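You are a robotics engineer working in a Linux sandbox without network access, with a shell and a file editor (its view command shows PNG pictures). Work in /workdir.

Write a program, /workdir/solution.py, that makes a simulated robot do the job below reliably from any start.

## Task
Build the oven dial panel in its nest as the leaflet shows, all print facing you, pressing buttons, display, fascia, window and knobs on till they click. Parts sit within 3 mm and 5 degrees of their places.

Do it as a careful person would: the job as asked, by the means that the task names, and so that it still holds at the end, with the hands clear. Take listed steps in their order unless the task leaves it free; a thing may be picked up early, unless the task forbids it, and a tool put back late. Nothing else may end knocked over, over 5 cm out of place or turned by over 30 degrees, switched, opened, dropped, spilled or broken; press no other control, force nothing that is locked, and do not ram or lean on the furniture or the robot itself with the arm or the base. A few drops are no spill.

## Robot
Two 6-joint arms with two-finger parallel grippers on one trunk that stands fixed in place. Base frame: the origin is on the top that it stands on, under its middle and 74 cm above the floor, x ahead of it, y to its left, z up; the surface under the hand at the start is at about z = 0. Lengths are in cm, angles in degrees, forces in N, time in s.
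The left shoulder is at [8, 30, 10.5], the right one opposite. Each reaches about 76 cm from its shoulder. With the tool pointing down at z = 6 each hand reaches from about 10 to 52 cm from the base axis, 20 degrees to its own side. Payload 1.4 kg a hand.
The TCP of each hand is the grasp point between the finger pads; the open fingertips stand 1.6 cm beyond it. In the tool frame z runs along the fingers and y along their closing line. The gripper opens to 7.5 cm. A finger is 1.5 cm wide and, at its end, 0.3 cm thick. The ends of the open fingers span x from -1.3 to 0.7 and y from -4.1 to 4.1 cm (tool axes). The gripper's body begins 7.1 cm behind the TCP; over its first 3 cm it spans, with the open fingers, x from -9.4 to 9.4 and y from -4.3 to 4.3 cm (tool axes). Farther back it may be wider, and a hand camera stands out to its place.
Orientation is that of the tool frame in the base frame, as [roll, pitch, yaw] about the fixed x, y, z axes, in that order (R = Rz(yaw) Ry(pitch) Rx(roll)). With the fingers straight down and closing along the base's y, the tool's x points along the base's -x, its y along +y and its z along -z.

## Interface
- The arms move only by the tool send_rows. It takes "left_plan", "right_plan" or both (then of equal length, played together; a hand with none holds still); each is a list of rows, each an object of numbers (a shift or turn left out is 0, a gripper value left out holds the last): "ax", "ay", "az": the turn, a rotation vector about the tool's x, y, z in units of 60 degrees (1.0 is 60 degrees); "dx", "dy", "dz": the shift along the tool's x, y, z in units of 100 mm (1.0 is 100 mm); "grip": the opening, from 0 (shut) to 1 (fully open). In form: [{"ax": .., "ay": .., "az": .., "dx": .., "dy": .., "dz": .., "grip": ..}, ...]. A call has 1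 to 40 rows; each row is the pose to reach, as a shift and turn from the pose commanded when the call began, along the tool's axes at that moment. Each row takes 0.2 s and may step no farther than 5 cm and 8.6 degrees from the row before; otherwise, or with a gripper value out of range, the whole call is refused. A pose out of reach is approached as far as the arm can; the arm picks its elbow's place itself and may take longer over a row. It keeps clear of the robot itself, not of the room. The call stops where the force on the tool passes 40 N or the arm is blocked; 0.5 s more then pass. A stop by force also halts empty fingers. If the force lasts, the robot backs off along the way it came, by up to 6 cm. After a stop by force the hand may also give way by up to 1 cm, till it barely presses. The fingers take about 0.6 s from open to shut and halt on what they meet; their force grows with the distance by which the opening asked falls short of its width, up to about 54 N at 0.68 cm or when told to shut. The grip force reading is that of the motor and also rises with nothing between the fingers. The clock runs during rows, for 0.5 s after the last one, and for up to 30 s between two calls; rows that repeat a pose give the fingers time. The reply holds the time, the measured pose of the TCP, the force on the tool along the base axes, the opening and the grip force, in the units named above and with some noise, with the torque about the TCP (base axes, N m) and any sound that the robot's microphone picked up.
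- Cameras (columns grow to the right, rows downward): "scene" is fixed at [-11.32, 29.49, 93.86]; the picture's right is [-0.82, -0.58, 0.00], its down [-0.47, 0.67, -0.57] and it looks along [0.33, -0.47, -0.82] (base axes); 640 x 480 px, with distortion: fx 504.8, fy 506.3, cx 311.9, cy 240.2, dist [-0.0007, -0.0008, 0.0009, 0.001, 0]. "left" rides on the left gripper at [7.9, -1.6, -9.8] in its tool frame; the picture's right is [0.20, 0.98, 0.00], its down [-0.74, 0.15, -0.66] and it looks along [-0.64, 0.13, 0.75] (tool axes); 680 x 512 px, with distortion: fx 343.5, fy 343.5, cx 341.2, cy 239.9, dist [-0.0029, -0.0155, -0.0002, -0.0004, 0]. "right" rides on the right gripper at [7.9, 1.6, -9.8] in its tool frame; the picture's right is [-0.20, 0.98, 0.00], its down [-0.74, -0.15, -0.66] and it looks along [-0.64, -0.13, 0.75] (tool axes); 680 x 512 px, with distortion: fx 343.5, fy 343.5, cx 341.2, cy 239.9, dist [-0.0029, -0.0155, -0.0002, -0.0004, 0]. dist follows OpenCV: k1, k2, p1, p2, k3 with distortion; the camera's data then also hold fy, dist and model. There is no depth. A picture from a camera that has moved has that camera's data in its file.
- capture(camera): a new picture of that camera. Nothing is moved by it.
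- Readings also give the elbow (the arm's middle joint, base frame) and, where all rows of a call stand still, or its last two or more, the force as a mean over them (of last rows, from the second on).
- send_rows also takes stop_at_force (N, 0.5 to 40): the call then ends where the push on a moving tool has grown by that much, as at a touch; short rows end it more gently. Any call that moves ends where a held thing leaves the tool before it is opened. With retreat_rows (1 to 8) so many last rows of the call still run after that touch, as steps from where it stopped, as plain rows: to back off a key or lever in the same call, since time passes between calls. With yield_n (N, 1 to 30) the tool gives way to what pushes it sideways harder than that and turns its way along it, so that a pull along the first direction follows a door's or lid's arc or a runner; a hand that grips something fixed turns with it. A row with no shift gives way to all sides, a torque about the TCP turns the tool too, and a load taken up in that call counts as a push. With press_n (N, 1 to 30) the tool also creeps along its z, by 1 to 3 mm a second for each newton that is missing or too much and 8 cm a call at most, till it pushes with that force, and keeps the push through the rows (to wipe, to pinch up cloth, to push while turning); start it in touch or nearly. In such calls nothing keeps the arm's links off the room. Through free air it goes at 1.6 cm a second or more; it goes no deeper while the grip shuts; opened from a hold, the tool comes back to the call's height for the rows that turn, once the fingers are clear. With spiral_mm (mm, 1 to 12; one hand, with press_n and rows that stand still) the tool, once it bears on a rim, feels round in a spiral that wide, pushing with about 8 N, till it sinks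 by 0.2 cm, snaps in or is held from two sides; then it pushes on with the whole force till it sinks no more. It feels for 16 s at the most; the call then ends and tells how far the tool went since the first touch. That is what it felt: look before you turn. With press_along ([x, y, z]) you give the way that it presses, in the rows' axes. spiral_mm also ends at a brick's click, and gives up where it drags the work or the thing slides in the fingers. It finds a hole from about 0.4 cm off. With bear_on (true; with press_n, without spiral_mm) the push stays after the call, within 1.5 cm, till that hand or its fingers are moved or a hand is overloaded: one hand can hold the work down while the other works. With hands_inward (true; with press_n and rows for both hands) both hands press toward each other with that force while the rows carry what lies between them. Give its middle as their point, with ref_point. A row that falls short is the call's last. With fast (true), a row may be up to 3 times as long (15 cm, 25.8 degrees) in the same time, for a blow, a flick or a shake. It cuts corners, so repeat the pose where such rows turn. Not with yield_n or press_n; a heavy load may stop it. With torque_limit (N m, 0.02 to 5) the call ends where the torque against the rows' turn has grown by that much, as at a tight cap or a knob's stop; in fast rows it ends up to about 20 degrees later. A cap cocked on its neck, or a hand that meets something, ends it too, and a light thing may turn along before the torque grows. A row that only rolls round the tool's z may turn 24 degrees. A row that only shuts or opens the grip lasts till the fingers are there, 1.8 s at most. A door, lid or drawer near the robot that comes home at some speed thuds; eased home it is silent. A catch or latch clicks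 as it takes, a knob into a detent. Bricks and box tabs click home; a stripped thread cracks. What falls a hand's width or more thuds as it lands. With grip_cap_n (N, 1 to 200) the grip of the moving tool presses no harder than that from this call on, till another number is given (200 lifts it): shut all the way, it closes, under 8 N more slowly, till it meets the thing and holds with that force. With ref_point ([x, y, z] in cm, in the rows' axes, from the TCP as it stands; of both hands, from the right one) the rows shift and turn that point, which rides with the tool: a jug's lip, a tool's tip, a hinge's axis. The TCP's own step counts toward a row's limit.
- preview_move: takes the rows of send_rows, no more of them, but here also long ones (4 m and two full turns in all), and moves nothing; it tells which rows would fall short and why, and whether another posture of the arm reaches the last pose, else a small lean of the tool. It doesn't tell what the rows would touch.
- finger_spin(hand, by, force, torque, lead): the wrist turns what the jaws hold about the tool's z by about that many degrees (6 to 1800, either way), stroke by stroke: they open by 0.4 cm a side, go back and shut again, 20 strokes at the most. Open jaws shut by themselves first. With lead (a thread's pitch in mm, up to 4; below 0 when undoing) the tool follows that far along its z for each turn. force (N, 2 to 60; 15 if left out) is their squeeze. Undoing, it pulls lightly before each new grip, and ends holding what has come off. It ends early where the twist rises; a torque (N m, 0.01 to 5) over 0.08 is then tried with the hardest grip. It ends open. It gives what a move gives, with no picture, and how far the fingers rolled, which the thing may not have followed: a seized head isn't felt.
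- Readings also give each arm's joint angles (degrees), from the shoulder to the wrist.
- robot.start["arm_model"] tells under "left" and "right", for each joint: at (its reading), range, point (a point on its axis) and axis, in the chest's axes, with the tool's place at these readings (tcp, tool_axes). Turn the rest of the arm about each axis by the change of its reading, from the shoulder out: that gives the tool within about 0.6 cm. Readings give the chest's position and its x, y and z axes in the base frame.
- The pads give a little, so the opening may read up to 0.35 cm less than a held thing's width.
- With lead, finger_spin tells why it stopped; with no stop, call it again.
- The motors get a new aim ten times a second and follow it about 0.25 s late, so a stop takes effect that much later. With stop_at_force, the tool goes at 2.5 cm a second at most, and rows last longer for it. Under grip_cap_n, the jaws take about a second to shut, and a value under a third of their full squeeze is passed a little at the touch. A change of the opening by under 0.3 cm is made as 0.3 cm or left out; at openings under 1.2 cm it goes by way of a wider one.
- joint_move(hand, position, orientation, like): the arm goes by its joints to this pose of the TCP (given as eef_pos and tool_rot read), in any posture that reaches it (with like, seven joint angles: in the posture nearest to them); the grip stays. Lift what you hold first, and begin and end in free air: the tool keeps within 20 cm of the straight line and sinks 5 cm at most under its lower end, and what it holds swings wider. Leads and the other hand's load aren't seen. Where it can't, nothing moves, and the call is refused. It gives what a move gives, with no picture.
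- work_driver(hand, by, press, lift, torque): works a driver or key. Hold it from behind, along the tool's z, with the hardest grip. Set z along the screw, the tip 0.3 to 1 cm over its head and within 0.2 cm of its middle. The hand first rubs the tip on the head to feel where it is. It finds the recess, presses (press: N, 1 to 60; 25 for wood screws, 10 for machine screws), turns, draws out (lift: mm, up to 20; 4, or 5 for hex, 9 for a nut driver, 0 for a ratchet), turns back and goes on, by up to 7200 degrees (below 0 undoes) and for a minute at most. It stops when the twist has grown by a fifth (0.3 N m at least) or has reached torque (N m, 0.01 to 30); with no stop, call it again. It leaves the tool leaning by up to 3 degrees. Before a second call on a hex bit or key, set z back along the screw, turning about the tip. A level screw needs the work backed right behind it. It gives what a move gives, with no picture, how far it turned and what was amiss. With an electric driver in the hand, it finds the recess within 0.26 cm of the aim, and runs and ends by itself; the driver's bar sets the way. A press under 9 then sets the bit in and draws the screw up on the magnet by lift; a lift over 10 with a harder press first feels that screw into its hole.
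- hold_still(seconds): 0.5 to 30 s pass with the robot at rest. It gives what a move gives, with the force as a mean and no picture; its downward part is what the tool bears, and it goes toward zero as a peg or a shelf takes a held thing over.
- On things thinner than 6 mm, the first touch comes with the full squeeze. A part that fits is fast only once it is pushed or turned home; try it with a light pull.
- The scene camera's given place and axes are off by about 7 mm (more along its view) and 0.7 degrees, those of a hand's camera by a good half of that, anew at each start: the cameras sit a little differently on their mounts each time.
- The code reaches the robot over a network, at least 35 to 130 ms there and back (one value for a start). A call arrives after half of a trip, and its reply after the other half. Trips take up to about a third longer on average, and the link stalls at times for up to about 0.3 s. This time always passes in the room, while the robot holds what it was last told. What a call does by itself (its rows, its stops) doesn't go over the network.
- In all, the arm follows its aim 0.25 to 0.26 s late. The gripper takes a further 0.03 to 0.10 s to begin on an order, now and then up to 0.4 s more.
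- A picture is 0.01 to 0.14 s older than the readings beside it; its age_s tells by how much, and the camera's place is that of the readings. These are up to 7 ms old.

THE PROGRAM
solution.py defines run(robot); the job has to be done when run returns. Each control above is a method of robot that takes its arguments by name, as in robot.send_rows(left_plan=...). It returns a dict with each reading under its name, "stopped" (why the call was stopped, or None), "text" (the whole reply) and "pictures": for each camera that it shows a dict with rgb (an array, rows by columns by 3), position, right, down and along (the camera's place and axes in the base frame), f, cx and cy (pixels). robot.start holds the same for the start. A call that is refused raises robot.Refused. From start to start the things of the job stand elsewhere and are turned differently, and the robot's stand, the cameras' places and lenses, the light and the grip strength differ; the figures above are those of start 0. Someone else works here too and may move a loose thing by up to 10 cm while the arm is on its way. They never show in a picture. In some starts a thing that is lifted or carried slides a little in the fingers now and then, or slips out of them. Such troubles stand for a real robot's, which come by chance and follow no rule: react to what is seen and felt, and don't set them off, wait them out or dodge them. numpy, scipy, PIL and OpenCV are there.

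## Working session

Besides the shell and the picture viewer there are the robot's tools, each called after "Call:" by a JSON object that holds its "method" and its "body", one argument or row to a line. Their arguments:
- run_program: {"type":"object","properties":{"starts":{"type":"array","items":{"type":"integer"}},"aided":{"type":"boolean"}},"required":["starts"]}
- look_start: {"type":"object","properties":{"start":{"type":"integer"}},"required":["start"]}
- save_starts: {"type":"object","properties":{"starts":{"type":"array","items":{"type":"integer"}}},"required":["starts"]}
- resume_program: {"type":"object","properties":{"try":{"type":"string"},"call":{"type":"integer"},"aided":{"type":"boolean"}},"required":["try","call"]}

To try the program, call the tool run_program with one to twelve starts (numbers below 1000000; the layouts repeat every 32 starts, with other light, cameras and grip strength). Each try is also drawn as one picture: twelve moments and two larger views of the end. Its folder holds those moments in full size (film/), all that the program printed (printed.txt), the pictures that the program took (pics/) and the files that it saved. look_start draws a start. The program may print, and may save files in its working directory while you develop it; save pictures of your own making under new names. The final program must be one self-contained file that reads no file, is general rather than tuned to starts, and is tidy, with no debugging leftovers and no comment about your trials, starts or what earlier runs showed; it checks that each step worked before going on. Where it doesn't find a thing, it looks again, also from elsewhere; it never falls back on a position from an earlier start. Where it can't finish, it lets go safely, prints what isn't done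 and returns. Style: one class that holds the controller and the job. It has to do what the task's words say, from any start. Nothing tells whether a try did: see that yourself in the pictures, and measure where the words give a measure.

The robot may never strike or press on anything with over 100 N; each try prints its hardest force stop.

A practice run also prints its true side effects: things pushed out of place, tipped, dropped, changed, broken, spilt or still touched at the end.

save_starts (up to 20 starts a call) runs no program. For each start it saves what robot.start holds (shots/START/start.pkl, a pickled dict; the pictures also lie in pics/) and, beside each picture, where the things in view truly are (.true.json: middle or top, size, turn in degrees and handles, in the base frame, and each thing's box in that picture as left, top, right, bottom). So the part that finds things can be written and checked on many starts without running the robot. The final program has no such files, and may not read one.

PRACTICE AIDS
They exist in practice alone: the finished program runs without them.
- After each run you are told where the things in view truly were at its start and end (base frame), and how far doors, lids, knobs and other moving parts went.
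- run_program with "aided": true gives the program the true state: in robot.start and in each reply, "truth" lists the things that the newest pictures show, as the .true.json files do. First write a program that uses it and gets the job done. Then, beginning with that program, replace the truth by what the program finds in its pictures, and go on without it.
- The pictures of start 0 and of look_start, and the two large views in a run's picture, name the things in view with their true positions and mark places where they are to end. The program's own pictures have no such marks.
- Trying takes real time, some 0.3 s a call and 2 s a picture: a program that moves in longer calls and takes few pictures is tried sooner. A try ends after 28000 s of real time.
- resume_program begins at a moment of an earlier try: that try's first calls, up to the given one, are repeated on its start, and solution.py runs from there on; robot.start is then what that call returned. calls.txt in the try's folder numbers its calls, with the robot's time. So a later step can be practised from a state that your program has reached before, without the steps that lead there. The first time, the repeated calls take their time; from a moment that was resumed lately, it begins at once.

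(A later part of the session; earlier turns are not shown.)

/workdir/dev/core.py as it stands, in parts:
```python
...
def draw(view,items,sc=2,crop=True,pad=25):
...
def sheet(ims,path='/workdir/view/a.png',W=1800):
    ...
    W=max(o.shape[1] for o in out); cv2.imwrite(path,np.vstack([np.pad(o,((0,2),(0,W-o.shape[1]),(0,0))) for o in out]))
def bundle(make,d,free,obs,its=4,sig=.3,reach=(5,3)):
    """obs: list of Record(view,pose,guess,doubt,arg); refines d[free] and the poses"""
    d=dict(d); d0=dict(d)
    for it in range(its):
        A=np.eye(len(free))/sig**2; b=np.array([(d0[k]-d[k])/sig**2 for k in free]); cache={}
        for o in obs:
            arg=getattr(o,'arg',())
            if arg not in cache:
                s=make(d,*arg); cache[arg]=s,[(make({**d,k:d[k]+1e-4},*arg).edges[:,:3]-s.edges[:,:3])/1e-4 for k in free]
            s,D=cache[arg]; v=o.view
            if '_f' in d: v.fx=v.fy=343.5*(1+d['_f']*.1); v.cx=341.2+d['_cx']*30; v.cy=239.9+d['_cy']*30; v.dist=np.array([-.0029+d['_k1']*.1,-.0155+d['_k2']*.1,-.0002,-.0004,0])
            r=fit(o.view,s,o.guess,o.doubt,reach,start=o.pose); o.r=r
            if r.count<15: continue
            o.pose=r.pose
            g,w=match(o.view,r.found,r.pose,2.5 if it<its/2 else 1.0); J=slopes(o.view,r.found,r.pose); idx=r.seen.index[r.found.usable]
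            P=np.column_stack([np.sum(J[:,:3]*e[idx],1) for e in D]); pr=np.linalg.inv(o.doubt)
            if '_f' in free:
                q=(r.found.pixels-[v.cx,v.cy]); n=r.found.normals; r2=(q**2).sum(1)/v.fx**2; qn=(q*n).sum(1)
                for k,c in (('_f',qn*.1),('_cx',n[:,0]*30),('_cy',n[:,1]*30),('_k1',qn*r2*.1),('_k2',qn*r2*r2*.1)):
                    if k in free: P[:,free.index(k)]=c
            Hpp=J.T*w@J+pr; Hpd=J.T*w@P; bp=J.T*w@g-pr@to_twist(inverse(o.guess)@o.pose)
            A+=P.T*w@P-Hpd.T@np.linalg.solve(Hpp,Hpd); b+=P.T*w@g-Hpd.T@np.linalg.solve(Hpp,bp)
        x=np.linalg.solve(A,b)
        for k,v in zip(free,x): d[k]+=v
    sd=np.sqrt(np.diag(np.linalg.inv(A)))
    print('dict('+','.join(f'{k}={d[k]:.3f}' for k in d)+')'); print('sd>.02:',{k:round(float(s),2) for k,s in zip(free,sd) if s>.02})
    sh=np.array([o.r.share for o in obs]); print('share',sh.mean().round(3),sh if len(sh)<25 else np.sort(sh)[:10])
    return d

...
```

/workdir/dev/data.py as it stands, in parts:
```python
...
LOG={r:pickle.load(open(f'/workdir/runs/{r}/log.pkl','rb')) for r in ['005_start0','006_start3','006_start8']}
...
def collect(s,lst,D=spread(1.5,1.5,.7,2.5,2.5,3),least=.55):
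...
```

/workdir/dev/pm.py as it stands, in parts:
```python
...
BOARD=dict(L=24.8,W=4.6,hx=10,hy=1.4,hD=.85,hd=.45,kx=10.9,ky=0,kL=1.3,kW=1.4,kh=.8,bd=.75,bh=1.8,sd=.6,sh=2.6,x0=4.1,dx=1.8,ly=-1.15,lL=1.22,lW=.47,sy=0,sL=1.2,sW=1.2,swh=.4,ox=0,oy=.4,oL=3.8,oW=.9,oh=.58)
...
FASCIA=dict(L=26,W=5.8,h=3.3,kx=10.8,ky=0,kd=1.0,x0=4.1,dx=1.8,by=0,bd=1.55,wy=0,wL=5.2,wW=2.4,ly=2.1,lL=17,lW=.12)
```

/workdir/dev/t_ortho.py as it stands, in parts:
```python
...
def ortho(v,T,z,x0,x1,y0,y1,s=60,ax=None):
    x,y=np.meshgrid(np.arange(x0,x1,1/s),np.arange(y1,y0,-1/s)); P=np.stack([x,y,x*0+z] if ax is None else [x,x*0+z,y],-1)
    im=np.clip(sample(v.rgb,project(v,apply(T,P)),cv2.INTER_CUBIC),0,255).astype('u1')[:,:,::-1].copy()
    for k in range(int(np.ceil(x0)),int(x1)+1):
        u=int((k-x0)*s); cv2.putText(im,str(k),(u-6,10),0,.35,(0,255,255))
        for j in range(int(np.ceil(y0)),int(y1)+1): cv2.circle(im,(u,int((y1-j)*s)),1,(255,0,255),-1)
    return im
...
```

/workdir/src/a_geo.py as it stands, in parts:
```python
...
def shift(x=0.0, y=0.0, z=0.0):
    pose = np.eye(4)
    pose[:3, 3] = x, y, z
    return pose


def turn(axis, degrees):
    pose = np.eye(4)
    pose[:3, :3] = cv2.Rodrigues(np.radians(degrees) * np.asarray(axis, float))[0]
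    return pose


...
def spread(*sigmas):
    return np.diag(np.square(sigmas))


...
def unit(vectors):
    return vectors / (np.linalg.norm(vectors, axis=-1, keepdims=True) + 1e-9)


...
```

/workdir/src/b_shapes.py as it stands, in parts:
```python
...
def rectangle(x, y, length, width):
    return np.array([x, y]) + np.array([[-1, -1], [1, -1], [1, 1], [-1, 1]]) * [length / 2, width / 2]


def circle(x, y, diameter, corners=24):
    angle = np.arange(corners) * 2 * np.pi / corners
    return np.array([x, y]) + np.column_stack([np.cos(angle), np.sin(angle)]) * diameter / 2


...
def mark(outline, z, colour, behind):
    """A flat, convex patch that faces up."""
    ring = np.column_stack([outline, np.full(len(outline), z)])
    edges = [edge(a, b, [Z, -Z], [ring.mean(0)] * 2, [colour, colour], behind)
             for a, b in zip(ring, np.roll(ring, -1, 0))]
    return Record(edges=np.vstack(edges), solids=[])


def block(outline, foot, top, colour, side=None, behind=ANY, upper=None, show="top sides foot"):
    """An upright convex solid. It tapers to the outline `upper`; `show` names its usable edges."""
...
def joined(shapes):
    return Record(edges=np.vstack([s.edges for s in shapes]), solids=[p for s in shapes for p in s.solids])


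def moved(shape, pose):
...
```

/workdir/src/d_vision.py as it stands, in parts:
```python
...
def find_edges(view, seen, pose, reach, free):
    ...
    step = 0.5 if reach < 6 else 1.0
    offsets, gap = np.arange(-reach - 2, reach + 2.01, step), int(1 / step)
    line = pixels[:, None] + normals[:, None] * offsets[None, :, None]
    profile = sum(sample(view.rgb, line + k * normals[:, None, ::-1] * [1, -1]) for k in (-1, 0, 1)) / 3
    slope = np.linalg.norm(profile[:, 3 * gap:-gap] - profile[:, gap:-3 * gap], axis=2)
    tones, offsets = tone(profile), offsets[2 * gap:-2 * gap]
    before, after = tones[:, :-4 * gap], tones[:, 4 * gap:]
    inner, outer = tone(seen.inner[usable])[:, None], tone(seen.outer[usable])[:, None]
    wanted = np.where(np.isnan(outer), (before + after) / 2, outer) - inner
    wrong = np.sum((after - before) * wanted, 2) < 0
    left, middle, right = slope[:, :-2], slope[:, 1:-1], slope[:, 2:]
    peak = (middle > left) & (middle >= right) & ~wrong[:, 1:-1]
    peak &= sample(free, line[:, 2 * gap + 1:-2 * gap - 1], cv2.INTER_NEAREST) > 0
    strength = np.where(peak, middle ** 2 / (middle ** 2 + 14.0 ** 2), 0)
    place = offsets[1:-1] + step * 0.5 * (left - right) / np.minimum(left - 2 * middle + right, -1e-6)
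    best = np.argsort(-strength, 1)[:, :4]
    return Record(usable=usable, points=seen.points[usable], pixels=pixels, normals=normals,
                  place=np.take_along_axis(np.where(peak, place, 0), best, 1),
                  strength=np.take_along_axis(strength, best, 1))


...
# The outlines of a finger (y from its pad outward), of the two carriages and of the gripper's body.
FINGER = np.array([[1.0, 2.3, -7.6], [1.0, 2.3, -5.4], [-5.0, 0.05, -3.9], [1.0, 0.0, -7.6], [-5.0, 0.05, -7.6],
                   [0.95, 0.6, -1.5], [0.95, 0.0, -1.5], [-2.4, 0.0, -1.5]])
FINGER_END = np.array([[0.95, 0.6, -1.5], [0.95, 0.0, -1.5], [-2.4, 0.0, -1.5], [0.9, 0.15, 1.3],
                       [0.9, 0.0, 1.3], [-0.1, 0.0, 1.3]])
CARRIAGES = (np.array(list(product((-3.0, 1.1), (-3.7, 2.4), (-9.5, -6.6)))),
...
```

View /workdir/view/a.png

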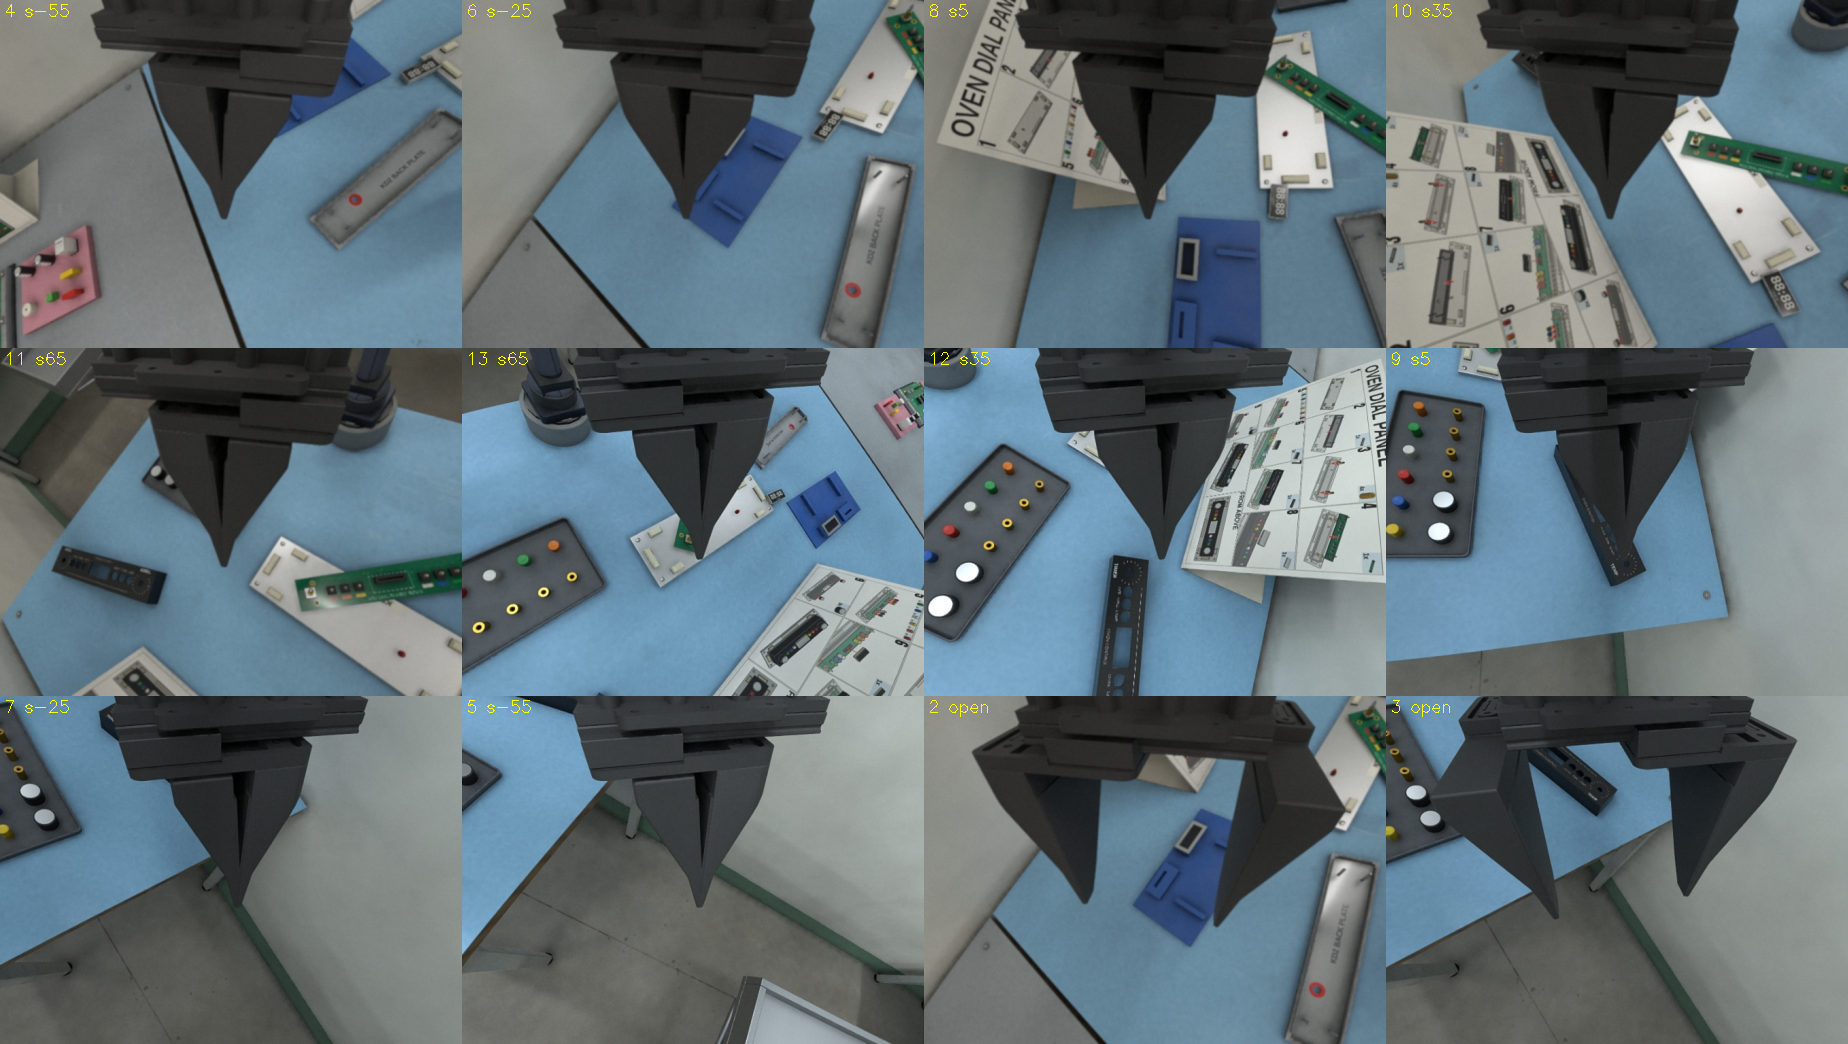

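```bash
cd /workdir
python - <<'E'
s=open('src/d_vision.py').read()
s=s.replace("""    wanted = np.where(np.isnan(outer), (before + after) / 2, outer) - inner
    wrong = np.sum((after - before) * wanted, 2) < 0
    left, middle, right = slope[:, :-2], slope[:, 1:-1], slope[:, 2:]
    peak = (middle > left) & (middle >= right) & ~wrong[:, 1:-1]
""","""    wanted = np.where(np.isnan(outer), (before + after) / 2, outer) - inner
    agreement = np.nan_to_num(np.sum(unit(after - before) * unit(wanted), 2), nan=1.0)
    agreement = np.clip(np.where(np.isnan(outer[..., 0]), agreement * 5, agreement * 2 - 0.3), 0, 1)
    left, middle, right = slope[:, :-2], slope[:, 1:-1], slope[:, 2:]
    peak = (middle > left) & (middle >= right)
""").replace("strength = np.where(peak, middle ** 2 / (middle ** 2 + 14.0 ** 2), 0)","strength = peak * agreement[:, 1:-1] * middle ** 2 / (middle ** 2 + 14.0 ** 2)")
s=s.replace("""FINGER = np.array([[1.0, 2.3, -7.6], [1.0, 2.3, -5.4], [-5.0, 0.05, -3.9], [1.0, 0.0, -7.6], [-5.0, 0.05, -7.6],
                   [0.95, 0.6, -1.5], [0.95, 0.0, -1.5], [-2.4, 0.0, -1.5]])
FINGER_END = np.array([[0.95, 0.6, -1.5], [0.95, 0.0, -1.5], [-2.4, 0.0, -1.5], [0.9, 0.15, 1.3],
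                       [0.9, 0.0, 1.3], [-0.1, 0.0, 1.3]])""","""FINGER = np.array([[0.7, 2.4, -7.4], [0.7, 2.4, -5.16], [-5.15, 0.2, -3.68], [0.7, 0.0, -7.4], [-5.15, 0.2, -7.4],
                   [0.68, 0.76, -1.25], [0.68, 0.0, -1.25], [-2.95, 0.0, -1.25]])
FINGER_END = np.array([[0.68, 0.76, -1.25], [0.68, 0.0, -1.25], [-2.95, 0.0, -1.25], [0.68, 0.38, 0.95],
                       [0.7, 0.12, 1.4], [0.7, 0.0, 1.4], [0.33, 0.03, 1.6], [-0.75, 0.0, 1.2]])""")
open('src/d_vision.py','w').write(s)
E
cd dev; cat >> pm.py <<'E'
BOARD.update(kx=10.6,bd=.9); FASCIA.update(kx=10.6,kd=1.09,lL=16.9)
def plate(d):
    s=[block(rectangle(0,0,d['L'],d['W']),0,d['h'],GREY,None,TABLE)]; s[0].solids=[]
    for sg in (1,-1):
        s.append(block(rectangle(0,sg*d['ty'],d['tL'],d['tt']),d['f'],d['th'],GREY,None,TABLE,show=''))
        s.append(block(rectangle(sg*d['tx'],0,d['tt'],d['tW']),d['f'],d['th'],GREY,None,TABLE,show=''))
        for sy in (1,-1): s.append(block(circle(sg*d['px'],sy*d['py'],d['pd'],8),d['f'],d['ph'],DARK,None,GREY,show='sides foot'))
    s+=[mark(circle(d['rx'],d['ry'],d['rD'],24),d['f'],RED,GREY),mark(circle(d['rx'],d['ry'],d['rd'],12),d['f'],GREY,RED)]
    return joined(s)
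PLATE=dict(L=26,W=5.8,h=.62,ty=2.52,tx=12.64,tL=24,tW=3.9,tt=.16,th=1.0,px=10.,py=1.4,pd=.4,ph=2.3,f=.2,rx=-6,ry=.8,rD=1.84,rd=.98)
def oval(x,y,a,b,n=10): return circle(0,0,1,n)*[a,b]+[x,y]
def display(d):
    s=[block(rectangle(0,0,d['L'],d['W']),-d['h'],0,WHITE,None,ANY,show='sides foot'),mark(rectangle(0,0,d['fL'],d['fW']),0,BLACK,WHITE)]
    for x in (-d['x2'],-d['x1'],d['x1'],d['x2']):
        for y in (d['y1'],d['y2']): s.append(mark(oval(x,y,d['a'],d['b'],6),0,BLACK,WHITE))
    s.append(mark(rectangle(0,d['dy'],d['dL'],d['dW']),0,WHITE,BLACK))
    return joined(s)
DISPLAY=dict(L=5,W=2.2,h=.8,fL=4.9,fW=2.1,x1=.66,x2=1.53,y1=.52,y2=-.02,a=.34,b=.32,dy=.25,dL=3.85,dW=1.25)
def window(d):
    return joined([block(rectangle(0,0,d['L'],d['W']),-d['h'],0,LIGHT,DARK,ANY,show='top'),mark(rectangle(0,0,d['gL'],d['gW']),0,BLACK,LIGHT)])
WINDOW=dict(L=5.8,W=3,h=.55,gL=4.8,gW=1.95)
def rest(d):
    return joined([block(rectangle(0,0,d['L'],d['W']),0,d['h'],BLUE,None,TABLE)])
REST=dict(L=22,W=12.4,h=.3)
def rounded(L,W,r): return np.vstack([circle(sx*(L/2-r),sy*(W/2-r),2*r,12)[np.arange(3*k,3*k+4)%12] for k,(sx,sy) in enumerate(((1,1),(-1,1),(-1,-1),(1,-1)))])
CAPS=dict(orange=(195,115,35),green=(45,140,70),white=WHITE,red=RED,blue=(45,85,165),yellow=(200,180,45))
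def button(d,c,b=DARK): return block(circle(0,0,d['bd'],16),0,d['bh'],c,None,b)
def spacer(d,b=DARK): return joined([block(circle(0,0,d['sd'],16),0,d['sh'],GOLD,(90,65,15),b),mark(circle(0,0,d['so'],8),d['sh']-d['sz'],BLACK,GOLD)])
def knob(d,b=DARK): return joined([block(circle(0,0,d['kd'],24),0,d['kh'],BLACK,None,b),mark(circle(0,0,d['ko'],24),d['kt'],LIGHT,BLACK)])
def tray(d):
    s=[block(rounded(d['L'],d['W'],d['r']),0,d['h'],DARK,None,TABLE,upper=rounded(d['L2'],d['W2'],d['r']),show='top foot')]; s[0].solids=[]
    for k,c in enumerate(CAPS.values()): s.append(moved(button(d,c),shift(d['x1']+4*k,d['y1'],.4)))
    for k in range(4): s.append(moved(spacer(d),shift(d['x2']+3.8*k,d['y2'],.4)))
    for k in range(2): s.append(moved(knob(d),shift(d['x3']+4.7*k,d['y2'],.4)))
    return joined(s)
TRAY=dict(L=27,W=12,L2=27.5,W2=12.5,r=.8,h=1.2,x1=-10,y1=-2.6,x2=-10,y2=2.6,x3=5.5,bd=1.4,bh=1.75,sd=1.2,sh=1.8,so=.5,sz=.05,kd=2.8,kh=1.7,ko=2.45,kt=1.8)
E
cat > t_m.py <<'E'
from t_ortho import *
def T(c,yaw,tilt=0): return shift(*c)@turn(Z,yaw)@turn(X,tilt)
ims=[]; D=spread(1.5,1.5,.7,4,4,3)
obs=collect(plate(PLATE),[('006_start3',range(36,46),T((27.7,60.1,0),93)),('006_start8',range(36,48),T((15.6,56.1,0),132)),('005_start0',range(45,58),T((15,2.4,0),-73))],D,least=.4)
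d=bundle(plate,PLATE,['h','px','py','pd','f','rx','ry','rD','rd','W'],obs,6)
ims+=[draw(o.view,[(plate(d),o.pose)],1.3,pad=8) for o in obs[1:12:4]]
obs=collect(tray(TRAY),[('005_start0',range(0,8),T((22.7,-53.1,0),-82)),('006_start3',range(63,72),T((16.1,1.1,0),-73))],D,least=.3)
d=bundle(tray,TRAY,[k for k in TRAY if k not in('sh','x1')],obs,10,reach=(8,4))
ims+=[draw(o.view,[(tray(d),o.pose)],1.3,pad=8) for o in obs[1::8]]
obs=collect(display(DISPLAY),[('006_start3',range(72,78),T((9.7,56.1,1.2),-37,20)),('006_start8',range(78,len(LOG['006_start8'])),T((34.2,54.2,1.6),37,20))],D,least=.3)
d=bundle(display,DISPLAY,[k for k in DISPLAY if k not in('L','W')],obs,8)
ims+=[draw(o.view,[(display(d),o.pose)],3,pad=8) for o in obs[::4]]
obs=collect(window(WINDOW),[('006_start3',range(78,84),T((43.3,50,1.9),-90))],D,least=.3)
d=bundle(window,WINDOW,['gL','gW','W'],obs,8)
for o in obs[:3:2]: ims.append(ortho(o.view,o.pose,-1.6,-19,7,-12,4,22))
sheet(ims)
E
sed -i 's/^LOG={r:/LOG={r:/' data.py; python -c "
import pickle;print([len(pickle.load(open(f'../runs/{r}/log.pkl','rb'))) for r in ('006_start3','006_start8')])"; python t_m.py
```

```text
[84, 84]
skip 005_start0 55 0.35
dict(L=26.000,W=5.789,h=0.854,ty=2.520,tx=12.640,tL=24.000,tW=3.900,tt=0.160,th=1.000,px=10.001,py=1.405,pd=0.399,ph=2.300,f=0.367,rx=-5.999,ry=0.798,rD=1.810,rd=0.961)
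sd>.02: {'h': 0.02}
share 0.64 [0.49 0.51 0.51 0.53 0.54 0.55 0.57 0.58 0.59 0.6 ]Traceback (most recent call last):
  File "/workdir/dev/t_m.py", line 8, in <module>
    d=bundle(tray,TRAY,[k for k in TRAY if k not in('sh','x1')],obs,10,reach=(8,4))
  File "/workdir/dev/core.py", line 36, in bundle
    s=make(d,*arg); cache[arg]=s,[(make({**d,k:d[k]+1e-4},*arg).edges[:,:3]-s.edges[:,:3])/1e-4 for k in free]
                                   ~~~~~~~~~~~~~~~~~~~~~~~~~~~~~~~~~~~~~~~~^~~~~~~~~~~~~~
ValueError: operands could not be broadcast together with shapes (2824,3) (2826,3) 
```

```bash
cd /workdir/dev; python - <<'E'
s=open('core.py').read()
s=s.replace("[(make({**d,k:d[k]+1e-4},*arg).edges[:,:3]-s.edges[:,:3])/1e-4 for k in free]","[diff(make,d,k,arg,s) for k in free]")
s=s.replace("def bundle(","def diff(make,d,k,arg,s):\n    for e in (1e-5,-1e-5):\n        t=make({**d,k:d[k]+e},*arg).edges\n        if len(t)==len(s.edges): return (t[:,:3]-s.edges[:,:3])/e\n    return s.edges[:,:3]*0\ndef bundle(",1)
open('core.py','w').write(s)
E
time python t_m.py
```

```text
skip 005_start0 55 0.35
dict(L=26.000,W=5.789,h=0.854,ty=2.520,tx=12.640,tL=24.000,tW=3.900,tt=0.160,th=1.000,px=10.001,py=1.405,pd=0.399,ph=2.300,f=0.367,rx=-5.999,ry=0.798,rD=1.810,rd=0.961)
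sd>.02: {'h': 0.02}
share 0.64 [0.49 0.51 0.51 0.53 0.54 0.55 0.57 0.58 0.59 0.6 ]
dict(L=27.097,W=12.267,L2=27.024,W2=12.521,r=0.771,h=1.111,x1=-10.000,y1=-2.603,x2=-10.001,y2=2.607,x3=5.500,bd=1.394,bh=1.750,sd=1.195,sh=1.800,so=0.500,sz=0.050,kd=2.797,kh=1.753,ko=2.424,kt=1.809)
sd>.02: {'L': 0.26, 'r': 0.03, 'so': 0.3, 'sz': 0.3}
share 0.755 [0.69 0.73 0.77 0.77 0.73 0.79 0.78 0.81 0.79 0.81 0.75 0.76 0.84 0.83 0.81 0.74 0.44]
dict(L=5.000,W=2.200,h=0.887,fL=4.843,fW=2.049,x1=0.695,x2=1.560,y1=0.441,y2=-0.028,a=0.333,b=0.324,dy=0.193,dL=3.817,dW=1.038)
sd>.02: {}
share 0.722 [0.87 0.61 0.89 0.63 0.52 0.42 0.83 0.66 0.85 0.76 0.85 0.77]
dict(L=5.800,W=3.007,h=0.550,gL=4.669,gW=1.875)
sd>.02: {}
share 0.889 [0.8  0.86 0.9  0.85 0.99 0.94]
real	0m37.080s
user	0m36.837s
sys	0m0.313s
```

View /workdir/view/a.png

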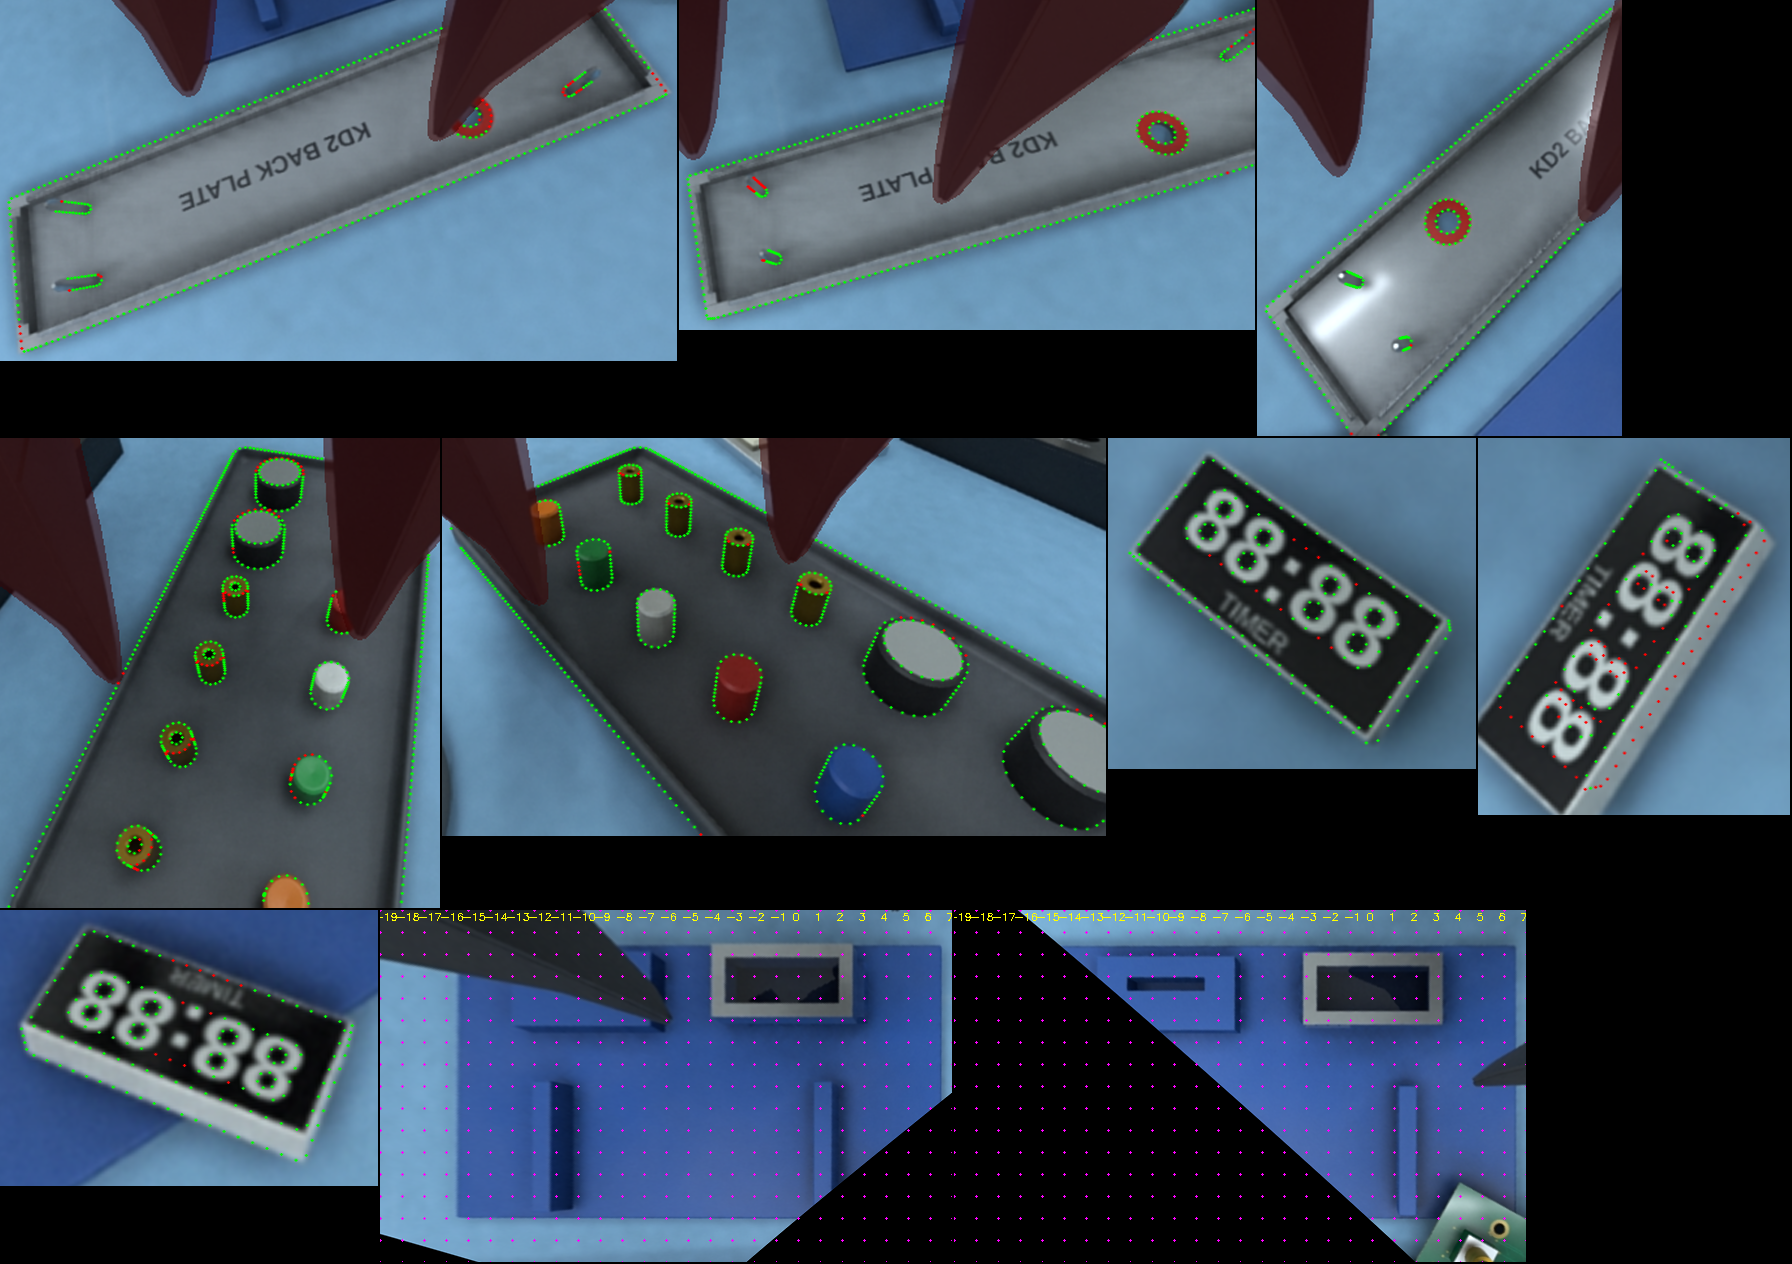

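```bash
cd /workdir
sed -n 1,30p dev/t_fing.py; python - <<'E'
import pickle
L=pickle.load(open('/workdir/runs/010_start7/log.pkl','rb'))
p=L[5][2]; print({k:v for k,v in p.items() if k!='rgb'}); print(L[5][3].keys())
import pickle; s=pickle.load(open('/workdir/shots/0/start.pkl','rb')); print(s.keys()); print([ (j['range']) for j in s['arm_model']['right']['joints']] if 'joints' in s['arm_model']['right'] else s['arm_model']['right'])
E
```

```text
from core import *
exec(open('pm.py').read())
def fingers(d,w,side=1):
    out=[]
    for s in (1,-1):
        V=lambda k:np.array([d[k+'x'],s*(d[k+'y']+w/2),d[k+'z']])
        m=np.array([-0.5,s*(w/2+.6),-4])
        for a,b,n0 in (('a','b',30),('b','c',16),('c','d',2),('d','e',6),('e','f',40)):
            if w<3 and b in 'ef': continue
            if a=='c': continue
            A,B=V(a),V(b); A,B=A+(B-A)*.08,B+(A-B)*.08
            eye=np.array([7.86,1.62*side,-9.8]); n=unit(np.cross(B-A,m-A)); n*=np.sign(n@(eye-A))
            out.append(edge(A,B,[n,-n],[m,m],[BLACK,BLACK],GREY,spacing=np.linalg.norm(B-A)/n0))
        A=np.array([d['tx'],s*(w/2+.02),d['tz']]); B=A+[0,s*.1,0]; n=unit(np.cross(B-A,m-A)); n*=np.sign(n@(eye-A))
        out.append(edge(A,B,[n,-n],[m,m],[BLACK,BLACK],GREY,spacing=.025))
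    return Record(edges=np.vstack(out),solids=[])
F=dict(ax=0.742,ay=2.360,az=-5.182,bx=0.743,by=0.755,bz=-1.339,cx=0.737,cy=0.356,cz=0.935,dx=0.370,dy=0.023,dz=1.511,ex=-0.682,ey=-0.044,ez=1.046,fx=-4.993,fy=0.233,fz=-3.715,tx=0.786,tz=1.264)
G=[]
def group(h,lst):
    p,r=lst[0]; g=inverse(cam(p))@tool(r,h); A=adjoint(inverse(g))
    o=Record(guess=g,doubt=A@spread(.22,.22,.42,.3,.3,.3)@A.T,items=[(make_view(p,np.ones(3)),(round(r[h+'_gripper_width'],2),1 if h=='right' else -1)) for p,r in lst])
    v,arg=o.items[0]; s=fingers(F,*arg); best=None
    for dx,dy in product((-.4,0,.4),repeat=2):
        f=fit(v,s,g,o.doubt,(20,10,5),start=shift(dx,dy)@g)
        if best is None or f.count>best.count: best=f
    o.pose=best.pose; G.append(o)
for run in ['006_start3','006_start8']:
    L=pickle.load(open(f'/workdir/runs/{run}/log.pkl','rb'))
    for h in ['left','right']: group(h,[(l[2],l[3]) for l in L if l[0]=="grip" and l[1]==h and l[3][h+"_gripper_width"]>1])
L=pickle.load(open('/workdir/runs/005_start0/log.pkl','rb')); group('left',[(L[i][2],L[i][3]) for i in (47,58,59,60,61)])
{'position': array([ 11.57, -61.67,  38.5 ]), 'right': array([-0.3767,  0.8624, -0.3382]), 'down': array([0.8275, 0.4773, 0.2955]), 'along': array([ 0.4162, -0.1685, -0.8935]), 'f': 343.5, 'cx': 341.2, 'cy': 239.9, 'fy': 343.5, 'dist': array([-0.0029, -0.0155, -0.0002, -0.0004,  0.    ]), 'model': 'radial', 'age_s': 0.088}
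dict_keys(['stopped', 'text', 'clock', 'left_eef_pos', 'left_tool_rot', 'left_wrist_force', 'left_mean force', 'left_moment', 'left_gripper_width', 'left_grip_force', 'left_joint angles', 'left_elbow', 'right_eef_pos', 'right_tool_rot', 'right_wrist_force', 'right_mean force', 'right_moment', 'right_gripper_width', 'right_grip_force', 'right_joint angles', 'right_elbow', "left joints allow a turn about the tool's z of", "right joints allow a turn about the tool's z of", 'chest position', 'chest axes'])
dict_keys(['stopped', 'text', 'clock', 'left_eef_pos', 'left_tool_rot', 'left_wrist_force', 'left_moment', 'left_gripper_width', 'left_grip_force', 'left_joint angles', 'left_elbow', 'right_eef_pos', 'right_tool_rot', 'right_wrist_force', 'right_moment', 'right_gripper_width', 'right_grip_force', 'right_joint angles', 'right_elbow', 'chest position', 'chest axes', 'pictures', 'arm_model'])
{'at': [-78.08, 16.04, 0.0, 86.16, 77.37, 90.49, -77.78], 'range': [[-148.0, 173.0], [-88.0, 118.0], [0.0, 0.0], [2.0, 175.0], [-88.0, 88.0], [2.0, 178.0], [-118.0, 118.0]], 'point': [[6.0, -30.0, -4.09], [6.42, -31.96, 0.0], [6.42, -31.96, 0.0], [7.92, -39.09, 25.38], [13.13, -63.77, 26.06], [13.96, -67.69, 18.69], [13.12, -63.85, 15.13]], 'axis': [[0.0, 0.0, 1.0], [0.9784, 0.2065, 0.0], [0.0, 0.0, 0.0], [0.9784, 0.2065, 0.0], [0.9784, 0.2065, 0.0], [-0.2065, 0.9784, -0.0076], [-0.0068, -0.0092, -0.9999]], 'slides': [False, False, False, False, False, False, False], 'tcp': [8.63, -63.95, 2.07], 'tool_axes': [[-1.0, 0.0053, 0.0068], [0.0052, 0.9999, -0.0093], [-0.0068, -0.0092, -0.9999]]}
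```

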